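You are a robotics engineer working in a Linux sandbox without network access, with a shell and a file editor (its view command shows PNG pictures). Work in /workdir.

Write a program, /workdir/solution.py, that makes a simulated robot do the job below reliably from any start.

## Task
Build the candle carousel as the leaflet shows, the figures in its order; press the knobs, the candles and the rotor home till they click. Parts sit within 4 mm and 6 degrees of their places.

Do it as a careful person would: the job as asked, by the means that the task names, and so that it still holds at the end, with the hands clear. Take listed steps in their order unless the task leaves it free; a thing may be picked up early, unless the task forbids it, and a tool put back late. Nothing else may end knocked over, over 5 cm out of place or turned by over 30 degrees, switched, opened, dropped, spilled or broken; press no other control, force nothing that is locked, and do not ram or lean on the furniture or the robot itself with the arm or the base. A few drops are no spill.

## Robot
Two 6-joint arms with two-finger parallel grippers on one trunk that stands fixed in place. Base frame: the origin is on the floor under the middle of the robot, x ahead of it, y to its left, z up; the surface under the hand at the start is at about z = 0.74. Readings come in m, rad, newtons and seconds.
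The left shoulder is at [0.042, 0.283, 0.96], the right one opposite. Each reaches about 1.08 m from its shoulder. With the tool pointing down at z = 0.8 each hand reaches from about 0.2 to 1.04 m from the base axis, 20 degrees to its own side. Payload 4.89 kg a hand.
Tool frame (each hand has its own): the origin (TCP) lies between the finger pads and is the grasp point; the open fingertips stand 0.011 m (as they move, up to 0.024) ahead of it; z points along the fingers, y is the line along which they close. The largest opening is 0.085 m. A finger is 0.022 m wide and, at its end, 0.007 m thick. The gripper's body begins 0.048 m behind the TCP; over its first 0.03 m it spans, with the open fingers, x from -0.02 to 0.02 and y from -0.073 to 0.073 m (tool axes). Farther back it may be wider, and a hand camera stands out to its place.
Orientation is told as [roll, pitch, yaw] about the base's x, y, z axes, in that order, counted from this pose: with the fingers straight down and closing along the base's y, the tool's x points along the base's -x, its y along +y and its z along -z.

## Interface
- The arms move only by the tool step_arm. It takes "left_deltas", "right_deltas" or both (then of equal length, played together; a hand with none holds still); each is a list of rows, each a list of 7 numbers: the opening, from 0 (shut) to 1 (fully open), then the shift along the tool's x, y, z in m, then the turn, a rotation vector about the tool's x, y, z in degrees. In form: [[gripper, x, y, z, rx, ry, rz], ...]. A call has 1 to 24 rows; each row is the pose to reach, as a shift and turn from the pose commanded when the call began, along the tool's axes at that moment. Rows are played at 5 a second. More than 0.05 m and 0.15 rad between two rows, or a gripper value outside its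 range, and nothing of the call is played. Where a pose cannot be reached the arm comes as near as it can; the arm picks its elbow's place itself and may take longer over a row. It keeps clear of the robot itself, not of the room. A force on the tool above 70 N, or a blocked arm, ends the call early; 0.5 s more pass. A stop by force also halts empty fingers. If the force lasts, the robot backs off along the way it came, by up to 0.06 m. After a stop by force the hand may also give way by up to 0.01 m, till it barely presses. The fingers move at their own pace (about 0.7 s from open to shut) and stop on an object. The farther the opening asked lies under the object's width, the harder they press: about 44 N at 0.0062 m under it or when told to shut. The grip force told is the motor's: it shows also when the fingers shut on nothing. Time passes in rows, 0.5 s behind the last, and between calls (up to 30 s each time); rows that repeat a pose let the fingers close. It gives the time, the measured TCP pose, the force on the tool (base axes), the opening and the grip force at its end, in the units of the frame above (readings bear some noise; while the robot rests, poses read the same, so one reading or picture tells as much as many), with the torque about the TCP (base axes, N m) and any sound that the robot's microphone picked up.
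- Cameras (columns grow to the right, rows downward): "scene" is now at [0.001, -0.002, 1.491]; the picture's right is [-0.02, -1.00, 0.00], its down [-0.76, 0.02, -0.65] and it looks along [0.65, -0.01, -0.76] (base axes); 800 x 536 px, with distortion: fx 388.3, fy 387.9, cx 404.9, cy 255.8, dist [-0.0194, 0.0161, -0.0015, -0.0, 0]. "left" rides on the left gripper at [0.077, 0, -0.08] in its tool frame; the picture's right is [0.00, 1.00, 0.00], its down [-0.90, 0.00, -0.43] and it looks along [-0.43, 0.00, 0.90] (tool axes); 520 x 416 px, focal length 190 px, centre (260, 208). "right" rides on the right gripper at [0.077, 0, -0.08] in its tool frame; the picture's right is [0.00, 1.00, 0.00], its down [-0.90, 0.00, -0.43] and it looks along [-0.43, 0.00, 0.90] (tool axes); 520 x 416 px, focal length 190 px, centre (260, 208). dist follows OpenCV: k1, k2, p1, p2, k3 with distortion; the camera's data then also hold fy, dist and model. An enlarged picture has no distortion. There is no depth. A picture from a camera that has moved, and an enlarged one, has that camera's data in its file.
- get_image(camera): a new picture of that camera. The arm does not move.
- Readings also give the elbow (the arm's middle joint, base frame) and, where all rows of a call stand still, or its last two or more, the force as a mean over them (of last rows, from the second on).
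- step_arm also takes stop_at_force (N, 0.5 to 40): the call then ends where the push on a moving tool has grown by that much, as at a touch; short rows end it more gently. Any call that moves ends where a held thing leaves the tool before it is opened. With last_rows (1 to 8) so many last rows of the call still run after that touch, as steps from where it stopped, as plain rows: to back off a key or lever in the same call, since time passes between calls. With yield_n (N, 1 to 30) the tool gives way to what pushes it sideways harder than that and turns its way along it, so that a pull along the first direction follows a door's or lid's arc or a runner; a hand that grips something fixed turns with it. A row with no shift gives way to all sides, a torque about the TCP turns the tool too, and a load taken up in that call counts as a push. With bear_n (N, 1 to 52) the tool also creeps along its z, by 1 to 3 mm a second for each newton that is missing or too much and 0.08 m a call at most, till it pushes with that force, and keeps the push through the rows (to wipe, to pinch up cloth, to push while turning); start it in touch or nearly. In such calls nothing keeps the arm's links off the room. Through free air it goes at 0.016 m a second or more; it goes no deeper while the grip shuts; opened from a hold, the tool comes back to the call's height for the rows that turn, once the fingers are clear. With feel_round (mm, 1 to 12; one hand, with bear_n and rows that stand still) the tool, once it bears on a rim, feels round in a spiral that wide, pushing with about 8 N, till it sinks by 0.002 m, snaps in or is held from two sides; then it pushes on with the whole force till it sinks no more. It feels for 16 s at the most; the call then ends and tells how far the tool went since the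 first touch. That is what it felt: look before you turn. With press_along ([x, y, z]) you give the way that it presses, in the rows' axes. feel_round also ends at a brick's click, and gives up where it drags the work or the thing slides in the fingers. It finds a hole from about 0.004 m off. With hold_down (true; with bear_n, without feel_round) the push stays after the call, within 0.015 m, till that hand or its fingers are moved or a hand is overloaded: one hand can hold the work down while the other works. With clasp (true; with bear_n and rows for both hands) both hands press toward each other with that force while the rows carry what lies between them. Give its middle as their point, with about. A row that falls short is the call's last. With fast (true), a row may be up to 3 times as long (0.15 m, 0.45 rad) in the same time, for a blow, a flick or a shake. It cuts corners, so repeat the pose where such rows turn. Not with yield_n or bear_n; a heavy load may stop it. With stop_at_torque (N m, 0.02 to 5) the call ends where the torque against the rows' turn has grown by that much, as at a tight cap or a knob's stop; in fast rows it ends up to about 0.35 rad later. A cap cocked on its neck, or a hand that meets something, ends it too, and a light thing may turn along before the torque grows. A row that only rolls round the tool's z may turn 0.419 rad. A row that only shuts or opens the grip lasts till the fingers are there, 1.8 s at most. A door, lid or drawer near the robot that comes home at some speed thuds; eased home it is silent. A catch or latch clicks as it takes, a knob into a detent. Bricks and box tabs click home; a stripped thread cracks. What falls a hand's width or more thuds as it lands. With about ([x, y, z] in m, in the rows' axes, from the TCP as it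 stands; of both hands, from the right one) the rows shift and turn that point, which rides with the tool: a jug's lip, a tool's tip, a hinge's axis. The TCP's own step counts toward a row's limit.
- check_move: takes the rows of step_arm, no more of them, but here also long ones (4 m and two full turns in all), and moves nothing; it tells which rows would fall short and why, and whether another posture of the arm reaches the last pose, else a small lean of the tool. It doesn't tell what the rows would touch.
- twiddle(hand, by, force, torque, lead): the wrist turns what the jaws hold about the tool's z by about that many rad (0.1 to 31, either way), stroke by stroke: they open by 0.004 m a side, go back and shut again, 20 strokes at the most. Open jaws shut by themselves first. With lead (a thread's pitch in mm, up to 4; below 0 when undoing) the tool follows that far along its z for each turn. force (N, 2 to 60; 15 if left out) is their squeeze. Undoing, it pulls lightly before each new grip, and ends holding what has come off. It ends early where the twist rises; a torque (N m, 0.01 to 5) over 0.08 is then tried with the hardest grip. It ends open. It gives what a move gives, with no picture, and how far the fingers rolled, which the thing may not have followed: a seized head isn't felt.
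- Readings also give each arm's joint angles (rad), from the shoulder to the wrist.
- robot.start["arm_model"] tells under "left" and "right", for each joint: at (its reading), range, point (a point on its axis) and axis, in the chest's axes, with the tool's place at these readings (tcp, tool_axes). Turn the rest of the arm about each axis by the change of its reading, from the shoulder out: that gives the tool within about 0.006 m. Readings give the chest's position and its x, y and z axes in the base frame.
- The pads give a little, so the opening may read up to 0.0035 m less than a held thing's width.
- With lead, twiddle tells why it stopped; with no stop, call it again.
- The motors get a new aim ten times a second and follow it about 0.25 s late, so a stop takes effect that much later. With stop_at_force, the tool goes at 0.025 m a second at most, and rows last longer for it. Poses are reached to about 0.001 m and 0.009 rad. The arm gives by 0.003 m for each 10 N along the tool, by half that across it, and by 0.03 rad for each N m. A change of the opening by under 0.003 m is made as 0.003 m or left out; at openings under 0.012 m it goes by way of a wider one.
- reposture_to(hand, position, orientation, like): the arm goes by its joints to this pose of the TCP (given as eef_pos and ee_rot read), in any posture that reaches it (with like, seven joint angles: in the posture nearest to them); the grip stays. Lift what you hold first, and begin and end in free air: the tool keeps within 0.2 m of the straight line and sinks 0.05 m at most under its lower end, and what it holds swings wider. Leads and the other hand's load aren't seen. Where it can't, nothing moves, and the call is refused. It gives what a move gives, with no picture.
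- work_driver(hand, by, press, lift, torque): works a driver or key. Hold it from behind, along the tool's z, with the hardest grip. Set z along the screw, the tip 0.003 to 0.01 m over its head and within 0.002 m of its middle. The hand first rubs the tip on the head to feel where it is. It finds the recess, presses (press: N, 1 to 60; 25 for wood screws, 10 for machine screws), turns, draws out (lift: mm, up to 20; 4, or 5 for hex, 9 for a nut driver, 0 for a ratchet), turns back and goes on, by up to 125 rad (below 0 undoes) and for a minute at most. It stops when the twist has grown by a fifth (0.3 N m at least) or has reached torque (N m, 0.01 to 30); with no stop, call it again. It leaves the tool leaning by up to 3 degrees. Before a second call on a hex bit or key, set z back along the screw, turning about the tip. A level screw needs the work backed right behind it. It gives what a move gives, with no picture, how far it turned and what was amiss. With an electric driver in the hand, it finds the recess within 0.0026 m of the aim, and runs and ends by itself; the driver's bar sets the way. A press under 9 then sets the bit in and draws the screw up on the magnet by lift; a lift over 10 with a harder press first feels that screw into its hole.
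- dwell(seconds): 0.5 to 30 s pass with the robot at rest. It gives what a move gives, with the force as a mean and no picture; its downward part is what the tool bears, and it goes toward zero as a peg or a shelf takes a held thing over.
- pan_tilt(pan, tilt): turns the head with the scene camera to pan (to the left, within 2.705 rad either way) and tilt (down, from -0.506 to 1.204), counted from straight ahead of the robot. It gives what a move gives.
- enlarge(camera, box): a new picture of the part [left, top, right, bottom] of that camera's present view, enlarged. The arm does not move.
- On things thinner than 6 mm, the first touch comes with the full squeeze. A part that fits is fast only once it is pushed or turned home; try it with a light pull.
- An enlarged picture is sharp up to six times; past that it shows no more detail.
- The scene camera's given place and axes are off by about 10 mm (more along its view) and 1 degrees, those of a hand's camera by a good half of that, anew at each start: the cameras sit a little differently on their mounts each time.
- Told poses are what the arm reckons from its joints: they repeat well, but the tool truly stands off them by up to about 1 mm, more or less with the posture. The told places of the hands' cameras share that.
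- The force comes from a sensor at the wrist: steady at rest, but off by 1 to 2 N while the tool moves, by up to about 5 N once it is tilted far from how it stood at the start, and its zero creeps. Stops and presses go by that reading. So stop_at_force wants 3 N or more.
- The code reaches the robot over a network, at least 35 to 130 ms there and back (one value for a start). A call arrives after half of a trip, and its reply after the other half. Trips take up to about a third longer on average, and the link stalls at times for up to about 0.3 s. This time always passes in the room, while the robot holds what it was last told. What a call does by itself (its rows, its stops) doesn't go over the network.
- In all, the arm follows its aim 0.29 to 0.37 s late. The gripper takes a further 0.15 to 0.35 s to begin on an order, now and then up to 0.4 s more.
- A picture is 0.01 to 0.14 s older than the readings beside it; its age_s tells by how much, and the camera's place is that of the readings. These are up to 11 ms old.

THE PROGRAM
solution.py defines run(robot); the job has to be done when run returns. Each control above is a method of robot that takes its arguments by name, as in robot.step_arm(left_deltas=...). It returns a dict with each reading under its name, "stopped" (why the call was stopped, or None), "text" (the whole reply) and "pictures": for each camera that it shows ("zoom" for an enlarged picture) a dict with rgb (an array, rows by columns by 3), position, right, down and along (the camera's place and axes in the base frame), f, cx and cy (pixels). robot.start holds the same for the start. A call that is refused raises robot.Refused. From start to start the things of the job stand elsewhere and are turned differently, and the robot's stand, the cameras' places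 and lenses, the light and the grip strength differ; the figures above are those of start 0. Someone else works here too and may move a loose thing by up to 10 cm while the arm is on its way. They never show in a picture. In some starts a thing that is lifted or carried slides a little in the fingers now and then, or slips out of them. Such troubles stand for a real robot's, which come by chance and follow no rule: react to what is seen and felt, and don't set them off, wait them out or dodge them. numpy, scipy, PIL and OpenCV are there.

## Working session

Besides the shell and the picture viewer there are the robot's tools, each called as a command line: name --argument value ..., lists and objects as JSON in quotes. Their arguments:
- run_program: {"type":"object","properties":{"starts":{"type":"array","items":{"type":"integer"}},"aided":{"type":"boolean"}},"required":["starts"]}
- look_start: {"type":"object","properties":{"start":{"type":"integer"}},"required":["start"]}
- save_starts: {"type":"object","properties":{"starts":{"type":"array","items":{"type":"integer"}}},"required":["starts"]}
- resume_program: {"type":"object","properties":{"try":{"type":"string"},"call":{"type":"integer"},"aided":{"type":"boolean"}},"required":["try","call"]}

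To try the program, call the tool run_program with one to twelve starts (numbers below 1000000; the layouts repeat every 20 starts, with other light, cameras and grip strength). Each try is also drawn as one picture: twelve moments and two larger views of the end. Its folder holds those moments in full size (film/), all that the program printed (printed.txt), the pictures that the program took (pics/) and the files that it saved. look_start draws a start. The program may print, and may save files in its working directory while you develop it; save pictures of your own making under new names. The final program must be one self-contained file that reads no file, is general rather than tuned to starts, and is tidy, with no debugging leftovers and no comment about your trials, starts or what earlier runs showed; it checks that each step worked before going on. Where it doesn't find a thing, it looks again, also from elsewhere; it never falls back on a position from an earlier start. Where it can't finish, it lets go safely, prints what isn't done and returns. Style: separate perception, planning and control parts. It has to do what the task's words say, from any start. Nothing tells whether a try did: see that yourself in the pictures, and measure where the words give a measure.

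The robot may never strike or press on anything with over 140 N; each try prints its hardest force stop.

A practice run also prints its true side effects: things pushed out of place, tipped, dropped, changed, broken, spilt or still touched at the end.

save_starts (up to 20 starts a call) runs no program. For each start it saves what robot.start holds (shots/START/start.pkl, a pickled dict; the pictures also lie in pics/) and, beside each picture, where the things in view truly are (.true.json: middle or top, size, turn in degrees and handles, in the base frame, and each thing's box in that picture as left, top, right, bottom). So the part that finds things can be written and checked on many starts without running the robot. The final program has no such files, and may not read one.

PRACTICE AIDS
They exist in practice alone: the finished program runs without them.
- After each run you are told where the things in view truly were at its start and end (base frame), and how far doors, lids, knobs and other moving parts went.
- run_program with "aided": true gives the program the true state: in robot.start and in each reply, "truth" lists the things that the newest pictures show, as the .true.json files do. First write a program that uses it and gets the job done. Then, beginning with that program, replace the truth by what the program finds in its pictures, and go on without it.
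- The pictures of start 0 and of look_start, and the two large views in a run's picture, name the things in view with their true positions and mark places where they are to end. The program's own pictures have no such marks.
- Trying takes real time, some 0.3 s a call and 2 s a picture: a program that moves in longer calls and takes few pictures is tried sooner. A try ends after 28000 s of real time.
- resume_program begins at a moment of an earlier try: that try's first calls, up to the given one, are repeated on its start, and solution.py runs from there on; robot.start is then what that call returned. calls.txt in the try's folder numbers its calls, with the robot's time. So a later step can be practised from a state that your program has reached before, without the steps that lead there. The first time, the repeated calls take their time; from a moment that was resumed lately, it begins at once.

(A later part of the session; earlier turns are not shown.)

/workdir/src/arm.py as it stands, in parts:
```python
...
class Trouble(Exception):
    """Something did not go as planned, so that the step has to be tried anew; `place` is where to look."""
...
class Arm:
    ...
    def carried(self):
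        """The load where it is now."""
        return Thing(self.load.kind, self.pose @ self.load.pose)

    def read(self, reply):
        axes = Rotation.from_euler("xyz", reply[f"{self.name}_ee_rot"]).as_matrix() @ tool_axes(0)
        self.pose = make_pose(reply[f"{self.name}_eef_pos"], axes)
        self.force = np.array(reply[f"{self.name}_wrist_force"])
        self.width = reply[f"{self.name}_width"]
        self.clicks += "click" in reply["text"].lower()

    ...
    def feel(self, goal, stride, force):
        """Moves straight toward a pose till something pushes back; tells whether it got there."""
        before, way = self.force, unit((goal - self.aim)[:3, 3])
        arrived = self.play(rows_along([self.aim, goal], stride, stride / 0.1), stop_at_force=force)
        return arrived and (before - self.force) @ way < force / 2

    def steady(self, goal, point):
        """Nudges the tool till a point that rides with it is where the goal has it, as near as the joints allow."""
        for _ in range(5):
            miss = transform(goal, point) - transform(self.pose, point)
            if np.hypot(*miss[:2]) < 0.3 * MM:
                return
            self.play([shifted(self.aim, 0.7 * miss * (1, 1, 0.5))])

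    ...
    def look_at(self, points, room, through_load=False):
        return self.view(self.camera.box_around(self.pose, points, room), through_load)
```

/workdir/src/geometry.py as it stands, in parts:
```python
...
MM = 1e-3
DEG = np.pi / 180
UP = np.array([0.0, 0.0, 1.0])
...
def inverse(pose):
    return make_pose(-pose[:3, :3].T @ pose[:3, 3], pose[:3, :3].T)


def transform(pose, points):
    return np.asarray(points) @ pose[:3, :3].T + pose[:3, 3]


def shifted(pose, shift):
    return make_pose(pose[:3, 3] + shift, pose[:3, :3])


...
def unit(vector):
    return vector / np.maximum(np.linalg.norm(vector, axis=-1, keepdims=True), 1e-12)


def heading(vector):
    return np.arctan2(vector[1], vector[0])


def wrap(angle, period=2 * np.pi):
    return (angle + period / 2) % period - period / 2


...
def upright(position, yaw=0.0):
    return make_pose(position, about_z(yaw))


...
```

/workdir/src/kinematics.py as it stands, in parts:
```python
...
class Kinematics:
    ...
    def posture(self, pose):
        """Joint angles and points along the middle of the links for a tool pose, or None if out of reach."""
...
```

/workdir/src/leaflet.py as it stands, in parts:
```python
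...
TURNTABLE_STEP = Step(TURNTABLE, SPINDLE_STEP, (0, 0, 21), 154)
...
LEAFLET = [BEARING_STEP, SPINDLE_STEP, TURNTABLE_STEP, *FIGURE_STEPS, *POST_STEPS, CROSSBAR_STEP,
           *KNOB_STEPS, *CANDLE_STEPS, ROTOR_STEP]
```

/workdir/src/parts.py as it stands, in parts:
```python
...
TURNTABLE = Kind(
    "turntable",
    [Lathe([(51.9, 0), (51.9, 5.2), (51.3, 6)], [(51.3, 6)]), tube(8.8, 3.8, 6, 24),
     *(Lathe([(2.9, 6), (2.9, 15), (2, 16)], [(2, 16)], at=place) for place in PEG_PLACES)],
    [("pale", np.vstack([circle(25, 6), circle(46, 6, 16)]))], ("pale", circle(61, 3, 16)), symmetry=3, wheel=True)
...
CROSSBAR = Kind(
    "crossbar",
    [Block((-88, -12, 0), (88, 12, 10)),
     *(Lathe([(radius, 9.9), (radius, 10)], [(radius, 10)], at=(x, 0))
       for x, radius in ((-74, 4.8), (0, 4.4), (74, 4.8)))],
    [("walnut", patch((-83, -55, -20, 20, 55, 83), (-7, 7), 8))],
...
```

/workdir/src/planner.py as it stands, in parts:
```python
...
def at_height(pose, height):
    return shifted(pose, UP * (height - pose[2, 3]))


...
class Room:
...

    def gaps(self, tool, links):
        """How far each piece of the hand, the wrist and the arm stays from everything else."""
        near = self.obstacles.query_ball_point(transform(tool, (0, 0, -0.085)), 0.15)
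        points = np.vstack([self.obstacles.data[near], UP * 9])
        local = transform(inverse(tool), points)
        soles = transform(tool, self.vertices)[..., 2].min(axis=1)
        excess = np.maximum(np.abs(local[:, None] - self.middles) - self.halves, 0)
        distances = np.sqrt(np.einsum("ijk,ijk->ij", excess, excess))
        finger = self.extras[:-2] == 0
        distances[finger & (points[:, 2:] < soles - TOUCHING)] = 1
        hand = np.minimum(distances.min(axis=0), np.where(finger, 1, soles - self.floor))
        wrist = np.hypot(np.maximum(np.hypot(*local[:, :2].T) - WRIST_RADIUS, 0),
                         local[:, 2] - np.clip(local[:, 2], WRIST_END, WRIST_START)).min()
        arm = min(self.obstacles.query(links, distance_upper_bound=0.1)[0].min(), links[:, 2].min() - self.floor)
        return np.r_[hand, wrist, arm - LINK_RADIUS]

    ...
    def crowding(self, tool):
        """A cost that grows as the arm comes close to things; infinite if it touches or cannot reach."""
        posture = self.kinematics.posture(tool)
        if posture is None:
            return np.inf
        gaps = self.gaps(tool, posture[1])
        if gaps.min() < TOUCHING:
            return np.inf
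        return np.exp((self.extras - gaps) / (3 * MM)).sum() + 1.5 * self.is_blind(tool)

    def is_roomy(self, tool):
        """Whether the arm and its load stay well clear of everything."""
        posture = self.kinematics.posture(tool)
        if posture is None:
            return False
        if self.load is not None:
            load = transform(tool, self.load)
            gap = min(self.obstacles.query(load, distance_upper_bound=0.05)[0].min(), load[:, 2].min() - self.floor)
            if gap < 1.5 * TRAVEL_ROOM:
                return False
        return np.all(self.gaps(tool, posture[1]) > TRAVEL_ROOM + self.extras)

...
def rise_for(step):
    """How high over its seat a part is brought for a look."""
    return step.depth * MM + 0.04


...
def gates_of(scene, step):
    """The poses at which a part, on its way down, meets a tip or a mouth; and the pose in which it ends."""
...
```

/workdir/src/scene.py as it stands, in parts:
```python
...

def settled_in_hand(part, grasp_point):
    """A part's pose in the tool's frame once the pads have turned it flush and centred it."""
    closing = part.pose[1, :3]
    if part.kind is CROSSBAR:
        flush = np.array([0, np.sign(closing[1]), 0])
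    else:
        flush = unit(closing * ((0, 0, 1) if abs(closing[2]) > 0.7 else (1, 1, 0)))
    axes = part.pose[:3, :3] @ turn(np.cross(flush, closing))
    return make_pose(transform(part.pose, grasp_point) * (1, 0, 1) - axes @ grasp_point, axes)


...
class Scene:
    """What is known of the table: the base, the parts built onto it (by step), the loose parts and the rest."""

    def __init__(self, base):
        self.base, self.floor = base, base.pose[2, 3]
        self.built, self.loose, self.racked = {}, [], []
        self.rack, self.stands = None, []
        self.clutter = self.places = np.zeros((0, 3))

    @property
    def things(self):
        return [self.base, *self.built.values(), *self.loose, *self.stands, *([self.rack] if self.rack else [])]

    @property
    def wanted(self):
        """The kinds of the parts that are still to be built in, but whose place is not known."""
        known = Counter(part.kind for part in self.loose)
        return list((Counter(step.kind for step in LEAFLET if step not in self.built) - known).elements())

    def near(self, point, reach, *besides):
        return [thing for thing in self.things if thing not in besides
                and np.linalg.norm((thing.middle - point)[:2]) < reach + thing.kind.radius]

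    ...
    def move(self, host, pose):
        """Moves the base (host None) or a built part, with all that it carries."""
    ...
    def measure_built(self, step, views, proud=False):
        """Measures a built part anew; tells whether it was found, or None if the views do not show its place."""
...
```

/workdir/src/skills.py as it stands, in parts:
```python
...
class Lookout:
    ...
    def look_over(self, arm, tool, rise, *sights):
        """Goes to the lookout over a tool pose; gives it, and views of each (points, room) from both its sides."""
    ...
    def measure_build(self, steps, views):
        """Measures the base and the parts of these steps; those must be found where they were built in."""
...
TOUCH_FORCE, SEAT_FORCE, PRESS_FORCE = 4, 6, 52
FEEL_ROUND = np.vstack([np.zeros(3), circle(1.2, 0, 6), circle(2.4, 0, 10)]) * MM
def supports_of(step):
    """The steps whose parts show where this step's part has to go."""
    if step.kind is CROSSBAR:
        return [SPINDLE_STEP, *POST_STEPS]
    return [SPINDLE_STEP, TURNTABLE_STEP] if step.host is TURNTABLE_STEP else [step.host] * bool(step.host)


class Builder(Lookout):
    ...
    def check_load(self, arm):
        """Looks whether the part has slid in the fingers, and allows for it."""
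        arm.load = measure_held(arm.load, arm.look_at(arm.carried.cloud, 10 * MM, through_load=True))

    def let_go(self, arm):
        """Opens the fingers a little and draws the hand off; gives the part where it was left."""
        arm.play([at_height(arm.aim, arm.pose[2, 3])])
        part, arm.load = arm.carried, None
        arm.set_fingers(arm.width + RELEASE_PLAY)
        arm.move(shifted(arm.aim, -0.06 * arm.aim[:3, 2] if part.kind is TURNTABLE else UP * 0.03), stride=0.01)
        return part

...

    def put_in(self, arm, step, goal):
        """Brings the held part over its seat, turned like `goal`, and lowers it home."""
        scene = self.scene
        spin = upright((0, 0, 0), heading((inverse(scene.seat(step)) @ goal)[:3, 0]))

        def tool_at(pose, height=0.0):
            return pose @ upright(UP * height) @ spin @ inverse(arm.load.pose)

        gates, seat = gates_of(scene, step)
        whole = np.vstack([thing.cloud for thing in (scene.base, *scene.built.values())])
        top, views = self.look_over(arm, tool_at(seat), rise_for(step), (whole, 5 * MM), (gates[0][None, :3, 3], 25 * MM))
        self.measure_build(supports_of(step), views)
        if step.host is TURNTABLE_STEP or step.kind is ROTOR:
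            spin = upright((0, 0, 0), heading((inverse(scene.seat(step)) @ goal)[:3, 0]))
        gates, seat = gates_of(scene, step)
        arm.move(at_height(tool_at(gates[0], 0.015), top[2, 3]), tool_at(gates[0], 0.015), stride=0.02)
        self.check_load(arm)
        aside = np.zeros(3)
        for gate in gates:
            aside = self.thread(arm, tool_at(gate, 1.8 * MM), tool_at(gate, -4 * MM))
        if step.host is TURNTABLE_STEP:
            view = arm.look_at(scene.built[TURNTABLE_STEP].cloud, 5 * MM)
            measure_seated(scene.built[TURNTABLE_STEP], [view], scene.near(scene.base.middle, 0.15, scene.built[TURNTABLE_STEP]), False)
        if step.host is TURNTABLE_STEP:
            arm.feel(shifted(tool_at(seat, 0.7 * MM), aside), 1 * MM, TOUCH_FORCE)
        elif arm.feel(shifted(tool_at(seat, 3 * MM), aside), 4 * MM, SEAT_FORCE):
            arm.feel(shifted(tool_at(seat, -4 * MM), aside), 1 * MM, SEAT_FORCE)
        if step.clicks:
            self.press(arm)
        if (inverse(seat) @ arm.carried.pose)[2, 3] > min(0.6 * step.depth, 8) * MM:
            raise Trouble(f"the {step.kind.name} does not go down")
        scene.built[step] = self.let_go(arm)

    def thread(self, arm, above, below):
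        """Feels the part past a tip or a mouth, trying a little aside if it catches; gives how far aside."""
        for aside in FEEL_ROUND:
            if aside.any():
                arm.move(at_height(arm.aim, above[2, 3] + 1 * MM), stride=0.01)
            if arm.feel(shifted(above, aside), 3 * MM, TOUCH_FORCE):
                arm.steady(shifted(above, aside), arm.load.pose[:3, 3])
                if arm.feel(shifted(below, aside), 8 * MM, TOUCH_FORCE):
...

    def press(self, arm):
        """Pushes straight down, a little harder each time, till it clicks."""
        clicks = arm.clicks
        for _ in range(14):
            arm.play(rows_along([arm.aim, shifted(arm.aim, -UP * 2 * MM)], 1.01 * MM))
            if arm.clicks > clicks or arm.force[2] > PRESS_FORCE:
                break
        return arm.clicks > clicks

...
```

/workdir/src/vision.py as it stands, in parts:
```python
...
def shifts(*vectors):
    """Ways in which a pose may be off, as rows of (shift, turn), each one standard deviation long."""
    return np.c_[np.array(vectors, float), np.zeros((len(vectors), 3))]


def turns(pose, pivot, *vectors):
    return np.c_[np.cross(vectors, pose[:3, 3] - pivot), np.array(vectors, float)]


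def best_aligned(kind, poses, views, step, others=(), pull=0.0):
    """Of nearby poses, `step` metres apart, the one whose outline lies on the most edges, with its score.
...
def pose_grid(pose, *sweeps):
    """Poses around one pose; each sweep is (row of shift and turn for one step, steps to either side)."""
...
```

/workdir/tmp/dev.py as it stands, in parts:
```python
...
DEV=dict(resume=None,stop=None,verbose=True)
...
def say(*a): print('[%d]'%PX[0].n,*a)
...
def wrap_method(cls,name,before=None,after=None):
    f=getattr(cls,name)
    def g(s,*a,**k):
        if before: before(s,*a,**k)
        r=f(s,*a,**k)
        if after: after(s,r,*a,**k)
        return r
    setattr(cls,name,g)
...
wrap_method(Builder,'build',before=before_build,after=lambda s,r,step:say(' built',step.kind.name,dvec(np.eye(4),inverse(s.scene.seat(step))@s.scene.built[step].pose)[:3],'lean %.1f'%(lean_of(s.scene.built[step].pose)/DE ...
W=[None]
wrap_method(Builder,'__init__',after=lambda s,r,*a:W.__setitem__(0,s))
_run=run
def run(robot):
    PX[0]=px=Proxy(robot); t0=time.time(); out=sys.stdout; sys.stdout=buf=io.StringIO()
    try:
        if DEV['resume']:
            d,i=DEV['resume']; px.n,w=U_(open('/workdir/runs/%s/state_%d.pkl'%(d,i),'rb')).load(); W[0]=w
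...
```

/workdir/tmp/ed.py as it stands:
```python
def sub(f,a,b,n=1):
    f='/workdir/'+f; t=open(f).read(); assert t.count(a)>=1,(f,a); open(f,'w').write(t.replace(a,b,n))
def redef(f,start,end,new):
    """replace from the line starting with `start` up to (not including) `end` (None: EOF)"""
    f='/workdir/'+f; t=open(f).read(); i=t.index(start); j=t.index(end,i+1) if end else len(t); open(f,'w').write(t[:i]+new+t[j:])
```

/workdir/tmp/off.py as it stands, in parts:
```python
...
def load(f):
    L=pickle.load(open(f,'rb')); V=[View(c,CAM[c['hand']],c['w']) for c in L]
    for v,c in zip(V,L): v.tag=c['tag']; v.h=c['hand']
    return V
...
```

View /workdir/tmp/a.png

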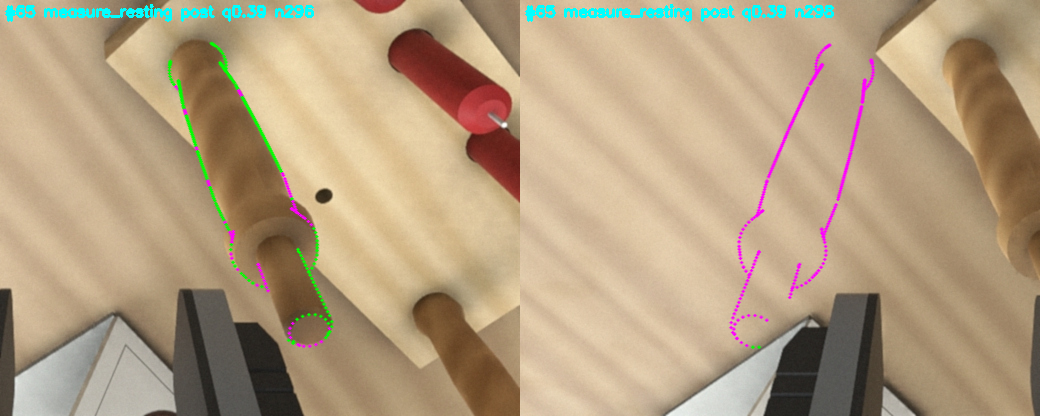

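```bash
cd /workdir; cat > tmp/e.py <<'EOF'
exec(open('/workdir/tmp/ed.py').read())
sub('src/planner.py','''    def gaps(self, tool, links):
        """How far each piece of the hand, the wrist and the arm stays from everything else."""''','''    def gaps(self, tool, links, reaching_down):
        """How far each piece of the hand, the wrist and the arm stays from everything else.

        Fingers that are `reaching_down` may end close over the table or over a thing.
        """''')
sub('src/planner.py','''        finger = self.extras[:-2] == 0
''','''        finger = (self.extras[:-2] == 0) & reaching_down
''')
sub('src/planner.py','gaps = self.gaps(tool, posture[1])','gaps = self.gaps(tool, posture[1], True)')
sub('src/planner.py','np.all(self.gaps(tool, posture[1]) >','np.all(self.gaps(tool, posture[1], False) >')
sub('src/scene.py','''def settled_in_hand(''','''def peg_height(turntable, peg, view, others):
    """How high a peg (a point of the turntable) is in a view from the side; the turntable tips easily."""
    pose = turntable.pose
    outward = unit(pose[:3, :3] @ (peg * (1, 1, 0)))
    tips = turns(pose, pose[:3, 3], np.cross(UP, outward) * 0.8 * DEG, outward * DEG)
    sweeps = zip(np.vstack([tips, shifts(outward * MM)]), (12, 2, 2))
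    return transform(best_aligned(TURNTABLE, pose_grid(pose, *sweeps), [view], 0.7 * MM, others)[1], peg)[2]


def settled_in_hand(''')
redef('src/skills.py','    def put_in(','    def press(','''    def put_in(self, arm, step, goal):
        """Brings the held part over its seat, turned like `goal`, and lowers it home."""
        scene = self.scene

        def tool_at(pose, height=0.0):
            """The tool's pose with the part this high over a pose; a round part keeps its heading."""
            spin = heading((inverse(pose) @ goal)[:3, 0])
            spin -= wrap(spin, np.pi) * (step.kind is CROSSBAR)
            return pose @ upright(UP * height, spin) @ inverse(arm.load.pose)

        gates, seat = gates_of(scene, step)
        top, views = self.look_over(arm, tool_at(seat), rise_for(step), (scene.build_cloud, 5 * MM),
                                    (gates[0][None, :3, 3], 25 * MM))
        self.measure_build(supports_of(step), views)
        gates, seat = gates_of(scene, step)
        arm.move(at_height(tool_at(gates[0], 0.015), top[2, 3]), tool_at(gates[0], 0.015), stride=0.02)
        self.check_load(arm)
        if step.host is TURNTABLE_STEP:
            scene.measure_built(step.host, [*views, arm.look_at(scene.built[step.host].cloud, 5 * MM)])
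            gates, seat = gates_of(scene, step)
        for gate in gates:
            aside = self.thread(arm, step, tool_at(gate, 1.8 * MM), tool_at(gate, -4 * MM))
        if step.host is TURNTABLE_STEP:
            arm.feel(shifted(tool_at(seat, 0.7 * MM), aside), 1 * MM, TOUCH_FORCE)
        elif arm.feel(shifted(tool_at(seat, 3 * MM), aside), 4 * MM, SEAT_FORCE):
            arm.feel(shifted(tool_at(seat, -4 * MM), aside), 1 * MM, SEAT_FORCE)
        if step.clicks:
            self.press(arm)
        if (inverse(seat) @ arm.carried.pose)[2, 3] > min(0.6 * step.depth, 8) * MM:
            raise Trouble(f"the {step.kind.name} does not go down")
        scene.built[step] = self.let_go(arm)

    def thread(self, arm, step, above, below):
        """Feels the part past a tip or a mouth, trying a little aside if it catches; gives how far aside."""
        for aside in FEEL_ROUND:
            if aside.any():
                arm.move(at_height(arm.aim, above[2, 3] + 1 * MM), stride=0.01)
            if arm.feel(shifted(above, aside), 3 * MM, TOUCH_FORCE):
                arm.steady(shifted(above, aside), arm.load.pose[:3, 3])
                before = self.host_height(arm, step)
                if arm.feel(shifted(below, aside), 8 * MM, TOUCH_FORCE) and before - self.host_height(arm, step) < 2 * MM:
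                    return aside
        raise Trouble(f"the {step.kind.name} does not go in")

    def host_height(self, arm, step):
        """The turntable gives way to a push too light to be felt, so its height is watched; other hosts are firm."""
        if step.host is not TURNTABLE_STEP:
            return 0.0
        turntable = self.scene.built[TURNTABLE_STEP]
        view = arm.look_at(turntable.cloud, 5 * MM)
        return peg_height(turntable, np.array(step.place) * MM, view, self.scene.near(turntable.middle, 0.15, turntable))

''')
sub('src/skills.py','''        whole = np.vstack([thing.cloud for thing in (scene.base, *scene.built.values())])
        _, views = self.look_over(arm, arm.aim, 0.025, (whole, 5 * MM),''','''        _, views = self.look_over(arm, arm.aim, 0.025, (scene.build_cloud, 5 * MM),''')
sub('src/scene.py','''    @property
    def wanted(self):''','''    @property
    def build_cloud(self):
        return np.vstack([thing.cloud for thing in (self.base, *self.built.values())])

    @property
    def wanted(self):''')
sub('tmp/dev.py','W=[None]\n','''W=[None]
wrap_method(Builder,'host_height',after=lambda s,r,*a:r and say('  peg height %.1f'%((r-s.scene.base.pose[2,3])*1000)))
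_build=Builder.build
def build(s,step):
    if DEV.get('only') is None or LEAFLET.index(step) in DEV['only']: return _build(s,step)
Builder.build=build
''')
EOF
python tmp/e.py; ./mk "DEV['only']=[0,1,6,7,8,9,10,11,12,15]"
```

```text
2136 lines
```

run_program --starts '[6,9]'

```text
start 6: the program ran to its end; ended at 533 s after 428 calls; force stops 0; side effects: py knob1 is still touched; picture: runs/018_start6/film.png
truly, at the start (base frame, m): carousel base middle [0.495, -0.097, 0.756], turned 1.0 degrees; spindle bearing middle [0.674, -0.152, 0.749], turned -130.0 degrees; carousel spindle middle [0.774, -0.296, 0.832], turned 96.0 degrees; carousel turntable middle [0.52, 0.137, 0.752], turned -52.0 degrees; wooden fir middle [0.635, -0.205, 0.766], turned 148.0 degrees; wooden snowman middle [0.853, -0.379, 0.763], turned 61.0 degrees; wooden gnome middle [0.931, -0.341, 0.766], turned -23.0 degrees; carousel post middle [0.766, -0.227, 0.819], turned 96.0 degrees; carousel post middle [0.781, -0.365, 0.819], turned 96.0 degrees; carousel crossbar middle [0.715, -0.054, 0.745], turned 5.0 degrees; post knob middle [0.626, -0.304, 0.749], turned 21.0 degrees; post knob middle [0.717, -0.165, 0.749], turned 109.0 degrees; carousel rotor middle [0.759, 0.093, 0.761], turned 90.0 degrees; carousel candle middle [0.715, -0.233, 0.778], turned 96.0 degrees; carousel candle middle [0.72, -0.279, 0.778], turned 96.0 degrees; carousel candle middle [0.725, -0.324, 0.778], turned 96.0 degrees
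truly, at the end (base frame, m): carousel base middle [0.495, -0.097, 0.756], turned 1.0 degrees; spindle bearing middle [0.495, -0.098, 0.767], turned -127.0 degrees; carousel spindle middle [0.495, -0.098, 0.85], turned 91.0 degrees; carousel turntable middle [0.52, 0.137, 0.752], turned -52.0 degrees; wooden fir middle [0.635, -0.205, 0.766], turned 148.0 degrees; wooden snowman middle [0.853, -0.379, 0.763], turned 61.0 degrees; wooden gnome middle [0.931, -0.341, 0.766], turned -23.0 degrees; carousel post middle [0.42, -0.098, 0.832], turned 90.0 degrees; carousel post middle [0.569, -0.096, 0.832], turned 94.0 degrees; carousel crossbar middle [0.494, -0.097, 0.888], turned 1.0 degrees; post knob middle [0.569, -0.096, 0.905], turned -40.0 degrees; post knob middle [0.42, -0.097, 0.917], turned -180.0 degrees; carousel rotor middle [0.759, 0.093, 0.761], turned 90.0 degrees; carousel candle middle [0.714, -0.233, 0.778], turned 96.0 degrees; carousel candle middle [0.72, -0.279, 0.778], turned 96.0 degrees; carousel candle middle [0.725, -0.325, 0.778], turned 96.0 degrees
ached as far as the arm can: row 1 (row 1: the arm would meet the robot's body; short by 0.004 m and 0.0 rad)
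[412]   ! right hand out of reach, approached as far as the arm can: row 1 (row 1: the arm would meet the robot's body; short by 0.004 m and 0.0 rad)
[413]   ! right hand out of reach, approached as far as the arm can: row 2 (row 2: the arm would meet the robot's body; short by 0.005 m and 0.0 rad)
[414]   ! right hand out of reach, approached as far as the arm can: row 4 (row 4: the arm would meet the robot's body; short by 0.004 m and 0.0 rad)
Trouble the knob does not go down
    raise Trouble(f"the {step.kind.name} does not go down")
<run_path>.Trouble: the knob does not go down

real 530 s, calls 428

start 9: the program ran to its end; ended at 395 s after 279 calls; force stops 0; side effects: py knob1 is still touched; picture: runs/018_start9/film.png
truly, at the start (base frame, m): carousel base middle [0.669, 0.036, 0.756], turned -94.0 degrees; spindle bearing middle [0.663, -0.143, 0.749], turned -178.0 degrees; carousel spindle middle [0.79, -0.235, 0.832], turned 89.0 degrees; carousel turntable middle [0.61, 0.234, 0.752], turned -113.0 degrees; wooden fir middle [0.861, -0.381, 0.766], turned 135.0 degrees; wooden snowman middle [0.614, -0.143, 0.763], turned -136.0 degrees; wooden gnome middle [0.604, -0.258, 0.766], turned -84.0 degrees; carousel post middle [0.791, -0.166, 0.819], turned 89.0 degrees; carousel post middle [0.788, -0.304, 0.819], turned 89.0 degrees; carousel crossbar middle [0.83, -0.036, 0.745], turned -85.0 degrees; post knob middle [0.582, -0.193, 0.749], turned -41.0 degrees; post knob middle [0.521, 0.034, 0.749], turned 154.0 degrees; carousel rotor middle [0.78, 0.235, 0.761], turned 90.0 degrees; carousel candle middle [0.739, -0.164, 0.778], turned 89.0 degrees; carousel candle middle [0.738, -0.21, 0.778], turned 89.0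 degrees; carousel candle middle [0.737, -0.256, 0.778], turned 89.0 degrees
truly, at the end (base frame, m): carousel base middle [0.669, 0.036, 0.756], turned -94.0 degrees; spindle bearing middle [0.669, 0.036, 0.767], turned 176.0 degrees; carousel spindle middle [0.669, 0.036, 0.85], turned 86.0 degrees; carousel turntable middle [0.61, 0.234, 0.752], turned -113.0 degrees; wooden fir middle [0.861, -0.381, 0.766], turned 135.0 degrees; wooden snowman middle [0.614, -0.143, 0.763], turned -136.0 degrees; wooden gnome middle [0.604, -0.258, 0.766], turned -84.0 degrees; carousel post middle [0.664, -0.038, 0.832], turned 86.0 degrees; carousel post middle [0.674, 0.11, 0.832], turned 86.0 degrees; carousel crossbar middle [0.67, 0.037, 0.888], turned -94.0 degrees; post knob middle [0.582, -0.193, 0.749], turned -41.0 degrees; post knob middle [0.668, 0.145, 0.958], turned -170.0 degrees; carousel rotor middle [0.78, 0.235, 0.761], turned 90.0 degrees; carousel candle middle [0.739, -0.164, 0.778], turned 89.0 degrees; carousel candle middle [0.738, -0.21, 0.778], turned 89.0 degrees; carousel candle middle [0.737, -0.256, 0.778], turned 89.0 degrees
Trouble the base is not where it was
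    raise Trouble("the base is not where it was", self.scene.base.middle)
<run_path>.Trouble: the base is not where it was

real 356 s, calls 279
```

```bash
cd /workdir; grep -A400 "STEP 6" runs/018_start6/full.txt | grep -v "play 1  True\|refined\|take \|sharpen" | cut -c1-150 | head -120
```

```text
[131] STEP 6 post 
[131]  plan post right pick 51/-0/0 place 46/-0/0 cost 0.6 
[137]   fit#24 measure_resting post q0.75 [-0.2  0.1 -0.   0.   0.2 -0. ]
[142]   fit#27 measure_gripped post q0.72 [-1.   0.7  0.   0.1  0.2  0. ]
[143]   play 6 12 True F [ 0.2 -0.9 -1.5] w16.0 err [ 0.4 -0.4 -0.1] part [ 282.7 -270.    31.1]
[152]   play 5 4 True F [ 0.2 -0.2 -0.8] w16.0 err [ 0.1  0.2 -0.3] part [73.8  0.2 33.3]
[153]   play 1 4 True F [ 0.2 -0.4 -0.8] w16.0 err [0.2 0.1 0.4] part [73.9  0.1 28.2]
[154]   play 2 6 True F [-0.3 -0.6 -0.7] w16.0 err [0.2 0.1 0.5] part [73.9  0.1 21.9]
[155]   play 8 6 False F [-0.1 -0.2  0.4] w16.0 err [ 0.3  0.2 -0. ] part [74.   0.2 20. ]
[164]   fit#32 measure_seated post q0.70 [ 0.5 -0.1 -1.1  0.4 -0.3  0. ]
at [ 0.5  0.1  0.5  0.1 -0.4 89.9]
[164]  built post [0.5 0.1 0. ] lean 0.4
[164] STEP 7 post 
[164]  plan post right pick 141/-0/0 place 136/0/0 cost 0.3 
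[168]   fit#34 measure_resting post q0.71 [ 0.  -0.3  0.2 -0.1  0.   0. ]
[173]   fit#37 measure_gripped post q0.74 [-0.8 -1.   0.  -0.3  0.1  0. ]
[174]   play 6 12 True F [ 1.  -0.1 -0.9] w16.0 err [ 0.1 -0.4  0.3] part [ 267.2 -135.9   30.2]
[184]   play 5 4 True F [ 0.2 -0.6 -0.1] w16.0 err [ 0.3 -0.2  0.3] part [-73.3  -0.2  33.9]
[190]   play 1 4 False F [ 0.3 -0.1 -0.1] w16.0 err [ 0.6 -0.3  0.1] part [-73.6  -0.2  33.4]
[191]   play 2  True F [ 0.1 -0.2 -0.4] w16.0 err [ 0.6 -0.3 -0.4] part [-73.4  -0.   34.2]
[192]   play 1 4 True F [ 0.2 -0.2 -0.8] w16.0 err [-0.  -0.2 -0.3] part [-72.6  -0.4  33.3]
[198]   play 1 4 False F [ 0.3  0.1 -0.9] w16.0 err [-0.2 -0.  -0. ] part [-72.9  -0.5  33.1]
[199]   play 2  True F [-0.4 -0.3 -0.9] w16.0 err [-0.4 -0.2  0.1] part [-73.2  -0.5  34.7]
[200]   play 1 4 True F [-0.1 -0.1 -0.4] w16.0 err [ 0.2  0.4 -0.1] part [-72.6   1.2  33.5]
[205]   play 1 4 False F [-0.1  0.1 -0.5] w16.0 err [0.4 0.2 0. ] part [-72.8   1.   33.3]
[206]   play 2  True F [-0.1  0.2 -1.2] w16.0 err [ 0.3 -0.  -0.3] part [-72.9   0.8  34.3]
[207]   play 1 4 True F [ 0.  -0.2 -1.1] w16.0 err [0.2 0.4 0.5] part [-74.    1.4  34.1]
[209]   play 1 4 False F [-0.3  0.2 -0.5] w16.0 err [-0.2  0.7  0. ] part [-74.6   1.3  33.3]
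[210]   play 2  True F [ 0.  -0.4 -0.7] w16.0 err [-0.2  0.7 -0.2] part [-74.8   1.5  34.4]
[211]   play 1 4 True F [-0.1  0.1 -1. ] w16.0 err [-0.2  0.4 -0.5] part [-76.    0.5  33.1]
[217]   play 1 4 True F [ 1.1 -0.9  0. ] w16.0 err [-0.3 -0.4  0.5] part [-75.8  -0.6  28.3]
[218]   play 2 6 True F [-0.1  0.2 -0.5] w16.0 err [-0.1 -0.3 -0.3] part [-75.8  -0.4  21.1]
[219]   play 8 6 False F [ 0.2 -0.1 -0.1] w16.0 err [ 0.2  0.  -0. ] part [-75.6  -0.2  19.3]
[228]   fit#42 measure_seated post q0.72 [ 1.1  0.5 -0.2 -0.   0.  -0. ]
at [-0.4  0.3  0.7  0.2  0.3 90.1]
[228]  built post [-0.4  0.3  0. ] lean 0.4
[228] STEP 8 crossbar 
[228]  plan crossbar right pick -175/-0/0 place -179/0/-0 cost 0.4 
[232]   fit#44 measure_resting crossbar q0.92 [0. 0. 0. 0. 0. 0.]
[237]   fit#47 measure_gripped crossbar q0.86 [-0.8 -0.7 -0.  -0.1 -0.2  0. ]
[238]   play 5 12 True F [ 0.5 -0.7 -1.9] w24.0 err [ 0.1 -0.7 -0.4] part [220.4  37.8  25.5]
[244]   fit#49 measure_seated spindle q0.89 [-0.4 -0.1 -0.  -0.1  0.  -0. ]
[244]   fit#50 measure_seated post q0.59 [-0.1 -0.2 -0.  -0.5  0.3  0. ]
[244]   fit#51 measure_seated post q0.83 [ 0.4 -0.  -0.   0.  -0.4  0. ]
[247]   play 5 4 True F [ 0.1 -0.3 -1. ] w24.0 err [ 0.3 -0.3 -0. ] part [  0.3  -0.9 200.2]
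[252]   play 1 4 True F [ 0.1 -0.6 -1.2] w24.0 err [ 0.1 -0.4  0.1] part [  0.   -1.  194.5]
[253]   play 9 4 True F [ 0.1 -0.3 -0.7] w24.0 err [ 0.3 -0.3  0.2] part [  0.6   0.1 168.4]
[259]   play 1 4 True F [ 0.2 -0.1  2. ] w24.0 err [0.4 0.2 1.5] part [  0.5   0.6 163.9]
[260]   play 2  True F [ 0.3 -0.5 -1.8] w24.0 err [ 0.5  0.2 -0.3] part [  0.8   0.6 168.9]
[261]   play 1 4 True F [ 0.2 -0.4 -1.6] w24.0 err [0.4 0.2 0.6] part [  1.9   0.6 168.8]
[266]   play 1 4 False F [ 0.5 -0.6  0. ] w24.0 err [1.3 0.5 0.1] part [  2.5   0.6 166.9]
[267]   play 2  True F [ 0.4  0.2 -1.2] w24.0 err [ 0.2 -0.3 -0.2] part [  1.4  -0.2 169. ]
[268]   play 1 4 True F [ 0.8 -0.3 -0.9] w24.0 err [ 0.8 -0.5 -0.3] part [  1.7   0.9 167.9]
[274]   play 1 4 False F [0.  0.  0.8] w24.0 err [1.2 0.8 0.1] part [  2.    2.  166.7]
[275]   play 2  True F [ 0.2 -0.3 -0.8] w24.0 err [ 0.1  0.1 -0. ] part [  0.8   1.4 169.2]
[276]   play 1 4 True F [ 0.6 -0.7 -0.7] w24.0 err [ 0.4 -0.1 -0.1] part [  0.1   1.4 168.1]
[282]   play 1 4 False F [ 0.2 -0.9  0.1] w24.0 err [1.  0.1 0. ] part [  0.7   1.5 166.6]
[283]   play 2  True F [ 0.1 -0.2 -1. ] w24.0 err [ 0.2  0.2 -0.2] part [ -0.3   1.7 169. ]
[284]   play 1 4 True F [ 0.2 -0.3 -1. ] w24.0 err [ 0.4  0.2 -0.2] part [ -0.6   0.7 168. ]
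[290]   play 1 4 True F [ 0.  -0.5 -1.3] w24.0 err [-0.  -0.2  0.4] part [ -1.    0.3 162.8]
[291]   play 4 6 True F [ 0.3 -0.6 -1.3] w24.0 err [ 0.5 -0.1  0.3] part [ -0.5   0.4 147.7]
[292]   play 7 6 False F [ 0.  -0.9 -0.8] w24.0 err [ 0.8 -0.1  0. ] part [ -0.    0.4 143.4]
[301]   fit#55 measure_seated spindle q0.68 [ 0.7  0.4 -0.  -1.   0.  -0. ]
[301]   fit#56 measure_seated post q0.80 [-0.1  0.2  0.  -0.  -0.1  0. ]
[301]   fit#57 measure_seated post q0.88 [ 0.2 -0.1 -0.  -0.1  0.5 -0. ]
[301]   fit#58 measure_seated crossbar q0.83 [ 0.9  0.4 -0.2  0.3 -0.5 -0. ]
at [-0.2  1.1 -0.4  0.3 -0.6  0.1]
[301]  built crossbar [-0.2  1.1 -0. ] lean 0.6
[301] STEP 9 knob 
[301]  plan knob right pick 44/-20/0 place 121/70/0 cost 0.9 
[306]   fit#59 measure_resting knob q0.80 [ 0.  -0.  -0.1  0.1 -0.1  0.1]
[311]   fit#62 measure_gripped knob q0.89 [-0.8  0.3  0.   0.1  0.2  0. ]
[312]   play 6 12 True F [-0.3 -0.1 -1.2] w18.0 err [-0.3 -0.3  0.4] part [ 117.1 -216.6   34. ]
[318]   fit#64 measure_seated post q0.82 [ 0.1  0.1  0.   0.5 -0.1  0. ]
[321]   play 5 4 True F [ 2.4 -0.8 -1.3] w17.2 err [-0.1 -0.5  0.3] part [ 73.9  -1.1 168.5]
[326]   play 1 4 False F [ 2.  -0.7 -0.9] w17.2 err [ 0.1 -0.4  0. ] part [ 73.8  -0.6 167.6]
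[327]   play 2  True F [ 2.3 -0.1 -1.9] w17.2 err [-0.  -0.5  0.1] part [ 73.7  -0.7 169.3]
[328]   play 1 4 True F [ 1.9 -0.5 -2.1] w17.2 err [ 0.6 -0.3 -0.2] part [ 75.8  -1.  168. ]
[334]   play 1 4 False F [ 2.3 -0.2  0.4] w17.2 err [ 0.7 -0.   0. ] part [ 75.7  -0.9 167.5]
[335]   play 2  True F [ 2.5  0.2 -1.9] w17.2 err [0.6 0.1 0.6] part [ 75.6  -0.7 169.8]
[336]   play 1 4 True F [ 2.6  0.1 -1.7] w17.2 err [-0.   0.2 -0.3] part [ 74.7   0.6 167.9]
[337]   play 1 4 False F [ 2.4 -0.2 -0.1] w17.2 err [-0.   0.3  0. ] part [ 74.7   0.7 167.6]
[338]   play 2  True F [ 1.9 -0.1 -1.6] w17.2 err [ 1.  -0.  -0.1] part [ 75.6   0.3 169.1]
[339]   play 1 4 True F [ 2.2  0.4 -1.6] w17.2 err [0.1 0.6 0.1] part [ 73.6   1.  168.3]
[345]   play 1 4 False F [ 2.5  0.2 -0.7] w17.2 err [0.4 0.2 0. ] part [ 73.8   0.6 167.4]
[346]   play 2  True F [ 1.8 -0.4 -2.1] w17.2 err [0.4 0.2 0.6] part [ 73.8   0.6 169.8]
[347]   play 1 4 True F [ 2.4 -0.1 -2.7] w17.2 err [-0.2 -0.3 -0.3] part [ 72.6  -0.9 167.9]
[349]   play 1 4 True F [ 2.4 -0.3 -2.1] w17.2 err [ 0.1 -0.3 -0. ] part [ 73.   -0.9 162.4]
[350]   play 2 6 True F [ 2.  -0.1 -1.9] w17.2 err [ 0.  -0.1  0.1] part [ 72.9  -0.7 157.5]
[351]   ! heard: snap
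[351]   play 7 6 False F [ 1.6 -0.6 -2.5] w17.2 err [ 0.2 -0.3 -0. ] part [ 73.1  -1.  155.2]
[352]   play 2  True F [ 1.8 -0.7  1.6] w17.2 err [ 0.3 -0.5  1.5] part [ 73.2  -1.1 154.7]
[353]   play 2  True F [ 1.7 -0.7  8. ] w17.2 err [ 0.5 -1.   3.5] part [ 73.3  -1.6 154.8]
[354]   play 2  True F [ 1.4 -0.4 14.9] w17.2 err [ 0.3 -1.   5.1] part [ 73.2  -1.5 154.4]
[355]   play 2  True F [ 1.6 -0.4 19.6] w17.7 err [ 0.7 -0.7  6.2] part [ 73.7  -1.1 153.5]
[356]   play 2  True F [ 1.4 -0.7 21.1] w17.7 err [ 0.7 -0.7  6.9] part [ 73.7  -1.1 152.2]
[357]   play 2  True F [ 1.9 -0.7 27.4] w17.7 err [ 1.1 -1.2  8.5] part [ 74.   -1.6 151.9]
[358]   play 2  True F [ 1.8 -0.9 32.6] w17.7 err [ 1.5 -1.3 10.3] part [ 74.4  -1.6 151.8]
[359]   play 2  True F [ 2.4 -1.8 38.9] w17.7 err [ 2.6 -1.2 12.1] part [ 75.4  -1.5 151.6]
[360]   play 2  True F [ 2.9 -2.2 46.5] w17.7 err [ 3.  -1.2 13.9] part [ 75.8  -1.5 151.5]
[361]   play 2  True F [ 3.3 -1.8 53.4] w17.7 err [ 2.8 -1.4 15.8] part [ 75.6  -1.6 151.4]
[362]   ! heard: pop
[363]   ! heard: snap
[370]   fit#68 measure_seated post q0.82 [-0.6 -0.1 -0.  -0.2  0.  -0. ]
[370]   fit#69 measure_seated knob q0.99 [ 1.1 -0.1  2.4 -0.2  0.2 -0. ]
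at [-0.4 -0.5  0.2  0.2  0.3 29.9]
[370]  built knob [-0.4 -0.5  0. ] lean 0.2
[370] STEP 10 knob 
[370]  plan knob right pick 115/-10/0 place 1/80/-0 cost 0.8 
[374]   fit#70 measure_resting knob q0.89 [ 0.  -0.   0.1 -0.2 -0.1 -0. ]
[379]   fit#73 measure_gripped knob q0.81 [-0.6 -0.6  0.  -0.1  0.2 -0. ]
[380]   play 6 12 True F [ 0.2 -0.1 -1.5] w18.0 err [-0.1 -0.   0.3] part [224.3 -84.5  35.7]
[387]   fit#75 measure_seated post q0.82 [-0.6  0.1  0.1 -0.3 -1.7  0. ]
[390]   play 5 4 True F [ 1.5 -0.4 -1.9] w18.0 err [0.4 0.1 0.7] part [-77.5   1.7 168.9]
[396]   ! right hand out of reach, approached as far as the arm can: row 1 (row 1: the arm would meet the robot's body; short by 0.003 m and 0.0 rad)
[396]   play 1 4 False F [ 1.2 -0.4 -1.6] w18.0 err [ 0.1 -0.4 -0. ] part [-77.4   1.1 167.3]
[397]   play 2  True F [ 1.2 -0.2 -2.6] w18.0 err [ 0.1 -0.5  0.3] part [-77.4   1.1 169.5]
[398]   play 1 4 True F [ 1.3 -0.7 -2. ] w18.0 err [0.4 0.3 0.4] part [-76.3   2.  168.6]
[404]   ! right hand out of reach, approached as far as the arm can: row 1 (row 1: the arm would meet the robot's body; short by 0.004 m and 0.0 rad)
[404]   play 1 4 False F [ 1.2 -0.9 -1.1] w18.0 err [ 0.2 -0.   0. ] part [-76.8   1.3 167.8]
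```

```bash
cd /workdir; python - <<'EOF'
import pickle
L=pickle.load(open('runs/018_start6/log.pkl','rb'))
for n,name,kw,r in L['log']:
    if n in(351,362,363): print(n,r['text'][-420:],[k for k in r if 'left' not in k and 'right' not in k],'\n')
EOF
grep -A400 "STEP 6" runs/018_start9/full.txt | grep -v "play 1  True\|play 2  True\|refined\|take " | cut -c1-120 | grep "play 1 4\|STEP\|plan\|^at\|sharpen base\|play [78] 6"; python tmp/lg.py 018_start6 64:13 75:13 69:13
```

```text
351 -2.653]
right_elbow: [0.3122, -0.422, 1.302]
right joints allow a turn about the tool's z of: [5.585, -0.349]
chest position: [0.0002, 0.0001, 0.9599]
chest axes: [[1.0, 0.0, 0.0], [0.0, 1.0, 0.0], [0.0, 0.0, 1.0]]
head pan, tilt: [-0.129, 0.852]
heard: snap
stopped in row 6 (right hand): the force on the tool changed by as much as was asked; the commanded pose now lies on the row's line, as far along as the tool got ['stopped', 'text', 't', 'chest position', 'chest axes', 'head pan, tilt', 'heard', 'pictures'] 

362 .6, -0.2, 2.1]
right_moment: [0.28, 0.34, 0.17]
right_width: 0.0177
right_grip_force: 49.4
right_joint angles: [-0.035, 0.635, 0.0, 1.548, 1.21, 0.649, -2.651]
right_elbow: [0.3131, -0.4219, 1.3018]
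right joints allow a turn about the tool's z of: [5.585, -0.349]
chest position: [-0.0001, -0.0001, 0.9599]
chest axes: [[1.0, 0.0, 0.0001], [0.0, 1.0, 0.0], [-0.0001, 0.0, 1.0]]
head pan, tilt: [-0.129, 0.852]
heard: pop ['stopped', 'text', 't', 'chest position', 'chest axes', 'head pan, tilt', 'heard', 'pictures'] 

363 [2.05, -0.74, 1.2]
right_moment: [0.35, 0.38, 0.14]
right_width: 0.0248
right_grip_force: 0.0
right_joint angles: [-0.035, 0.637, 0.0, 1.546, 1.208, 0.649, -2.651]
right_elbow: [0.3131, -0.4219, 1.3018]
right joints allow a turn about the tool's z of: [5.585, -0.349]
chest position: [0.0001, 0.0, 0.9602]
chest axes: [[1.0, 0.0, 0.0001], [0.0, 1.0, 0.0], [-0.0001, 0.0, 1.0]]
head pan, tilt: [-0.129, 0.852]
heard: snap ['stopped', 'text', 't', 'chest position', 'chest axes', 'head pan, tilt', 'heard', 'pictures'] 

[124] STEP 6 post 
[124]  plan post right pick 44/-0/0 place 41/-0/0 cost 0.6 
[142]   fit#28 sharpen base q0.91 [-0.3 -0.5 -0.8 -0.   0.   0.1]
[151]   play 1 4 True F [ 0.5  0.5 -0.7] w15.9 err [-0.5  0.1 -0.2] part [73.8  0.4 27.6]
[153]   play 7 6 False F [ 0.4 -0.4  0.2] w15.9 err [-0.4  0.1  0. ] part [73.7  0.5 18.7]
[162]   fit#31 sharpen base q0.96 [-0.  -0.   0.  -0.  -0.   0.1]
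at [0.3 0.1 0.1 0.3 0.5 0. ]
[162] STEP 7 post 
[162]  plan post right pick -46/-0/0 place -49/-0/-0 cost 0.3 
[178]   fit#38 sharpen base q0.94 [ 0.   0.4  0.   0.  -0.  -0. ]
[187]   play 1 4 True F [ 0.5 -0.5 -0.6] w15.9 err [ 0.2 -0.1  0.7] part [-74.2  -0.1  28.5]
[189]   play 8 6 False F [-0.2 -0.3  0.3] w15.9 err [ 0.1 -0.3  0. ] part [-74.3   0.   17.7]
[198]   fit#41 sharpen base q0.97 [-0.2 -0.   0.2 -0.  -0.  -0. ]
at [ 0.1 -0.4 -0.9 -0.3  0.4 -0.1]
[198] STEP 8 crossbar 
[198]  plan crossbar right pick -85/15/0 place -94/15/-0 cost 0.7 
[214]   fit#48 sharpen base q0.95 [ 0.4 -0.3 -0.   0.   0.   0.1]
[218]   play 1 4 True F [ 1.1 -0.2 -0.8] w24.0 err [-0.1 -0.1 -0.1] part [ -0.2   0.1 194.3]
[225]   play 1 4 True F [ 0.8 -0.7  1.7] w24.0 err [ 0.3 -0.1  1.2] part [  0.8  -0.5 163.6]
[227]   play 1 4 True F [ 0.8 -0.8 -0.5] w24.0 err [-0.1 -0.3  0.2] part [  0.4  -1.1 168.4]
[229]   play 1 4 False F [ 0.8 -1.   0.1] w24.0 err [ 0.3 -0.2  0. ] part [  0.5  -1.5 165.9]
[231]   play 1 4 True F [ 0.9 -0.8 -1.2] w24.0 err [ 0.8 -0.1 -0.5] part [  1.4  -1.3 167.7]
[235]   play 1 4 False F [ 1.3 -0.4 -0.2] w24.0 err [ 0.4  0.2 -0. ] part [  2.   -0.8 165.8]
[237]   play 1 4 True F [ 1.  -0.6 -1.2] w24.0 err [0.3 0.1 0.2] part [  1.8   0.4 168.4]
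[239]   play 1 4 False F [ 1.1 -0.7  0.3] w24.0 err [ 0.4 -0.1  0. ] part [  1.4   0.5 166. ]
[241]   play 1 4 True F [ 0.7 -0.3 -0.9] w24.0 err [0.1 0.1 0.3] part [  0.8   1.1 168.5]
[242]   play 1 4 True F [ 1.1 -0.5  1.7] w24.0 err [-0.1  0.2  0.7] part [  0.7   1.3 163.1]
[244]   play 1 4 True F [ 0.9 -0.3 -1.5] w24.0 err [ 0.3  0.2 -0.4] part [ -0.2   0.2 167.8]
[250]   play 1 4 True F [ 0.9 -0.5 -1.1] w24.0 err [ 0.2 -0.2 -0.3] part [ -0.6   0.3 162.1]
[252]   play 8 6 False F [ 1.  -0.7  0.6] w24.0 err [ 0.7 -0.   0. ] part [ -0.3  -0.2 143. ]
[261]   fit#54 sharpen base q0.94 [ 0.   0.   0.3  0.  -0.  -0. ]
at [ 0.5 -0.4 -0.5  0.8 -0.5 -0.1]
[261] STEP 9 knob 
[261]  plan knob right pick 155/-10/0 place 11/80/-0 cost 0.8 
[279]   fit#63 sharpen base q0.00 [0. 0. 0. 0. 0. 0.]
```

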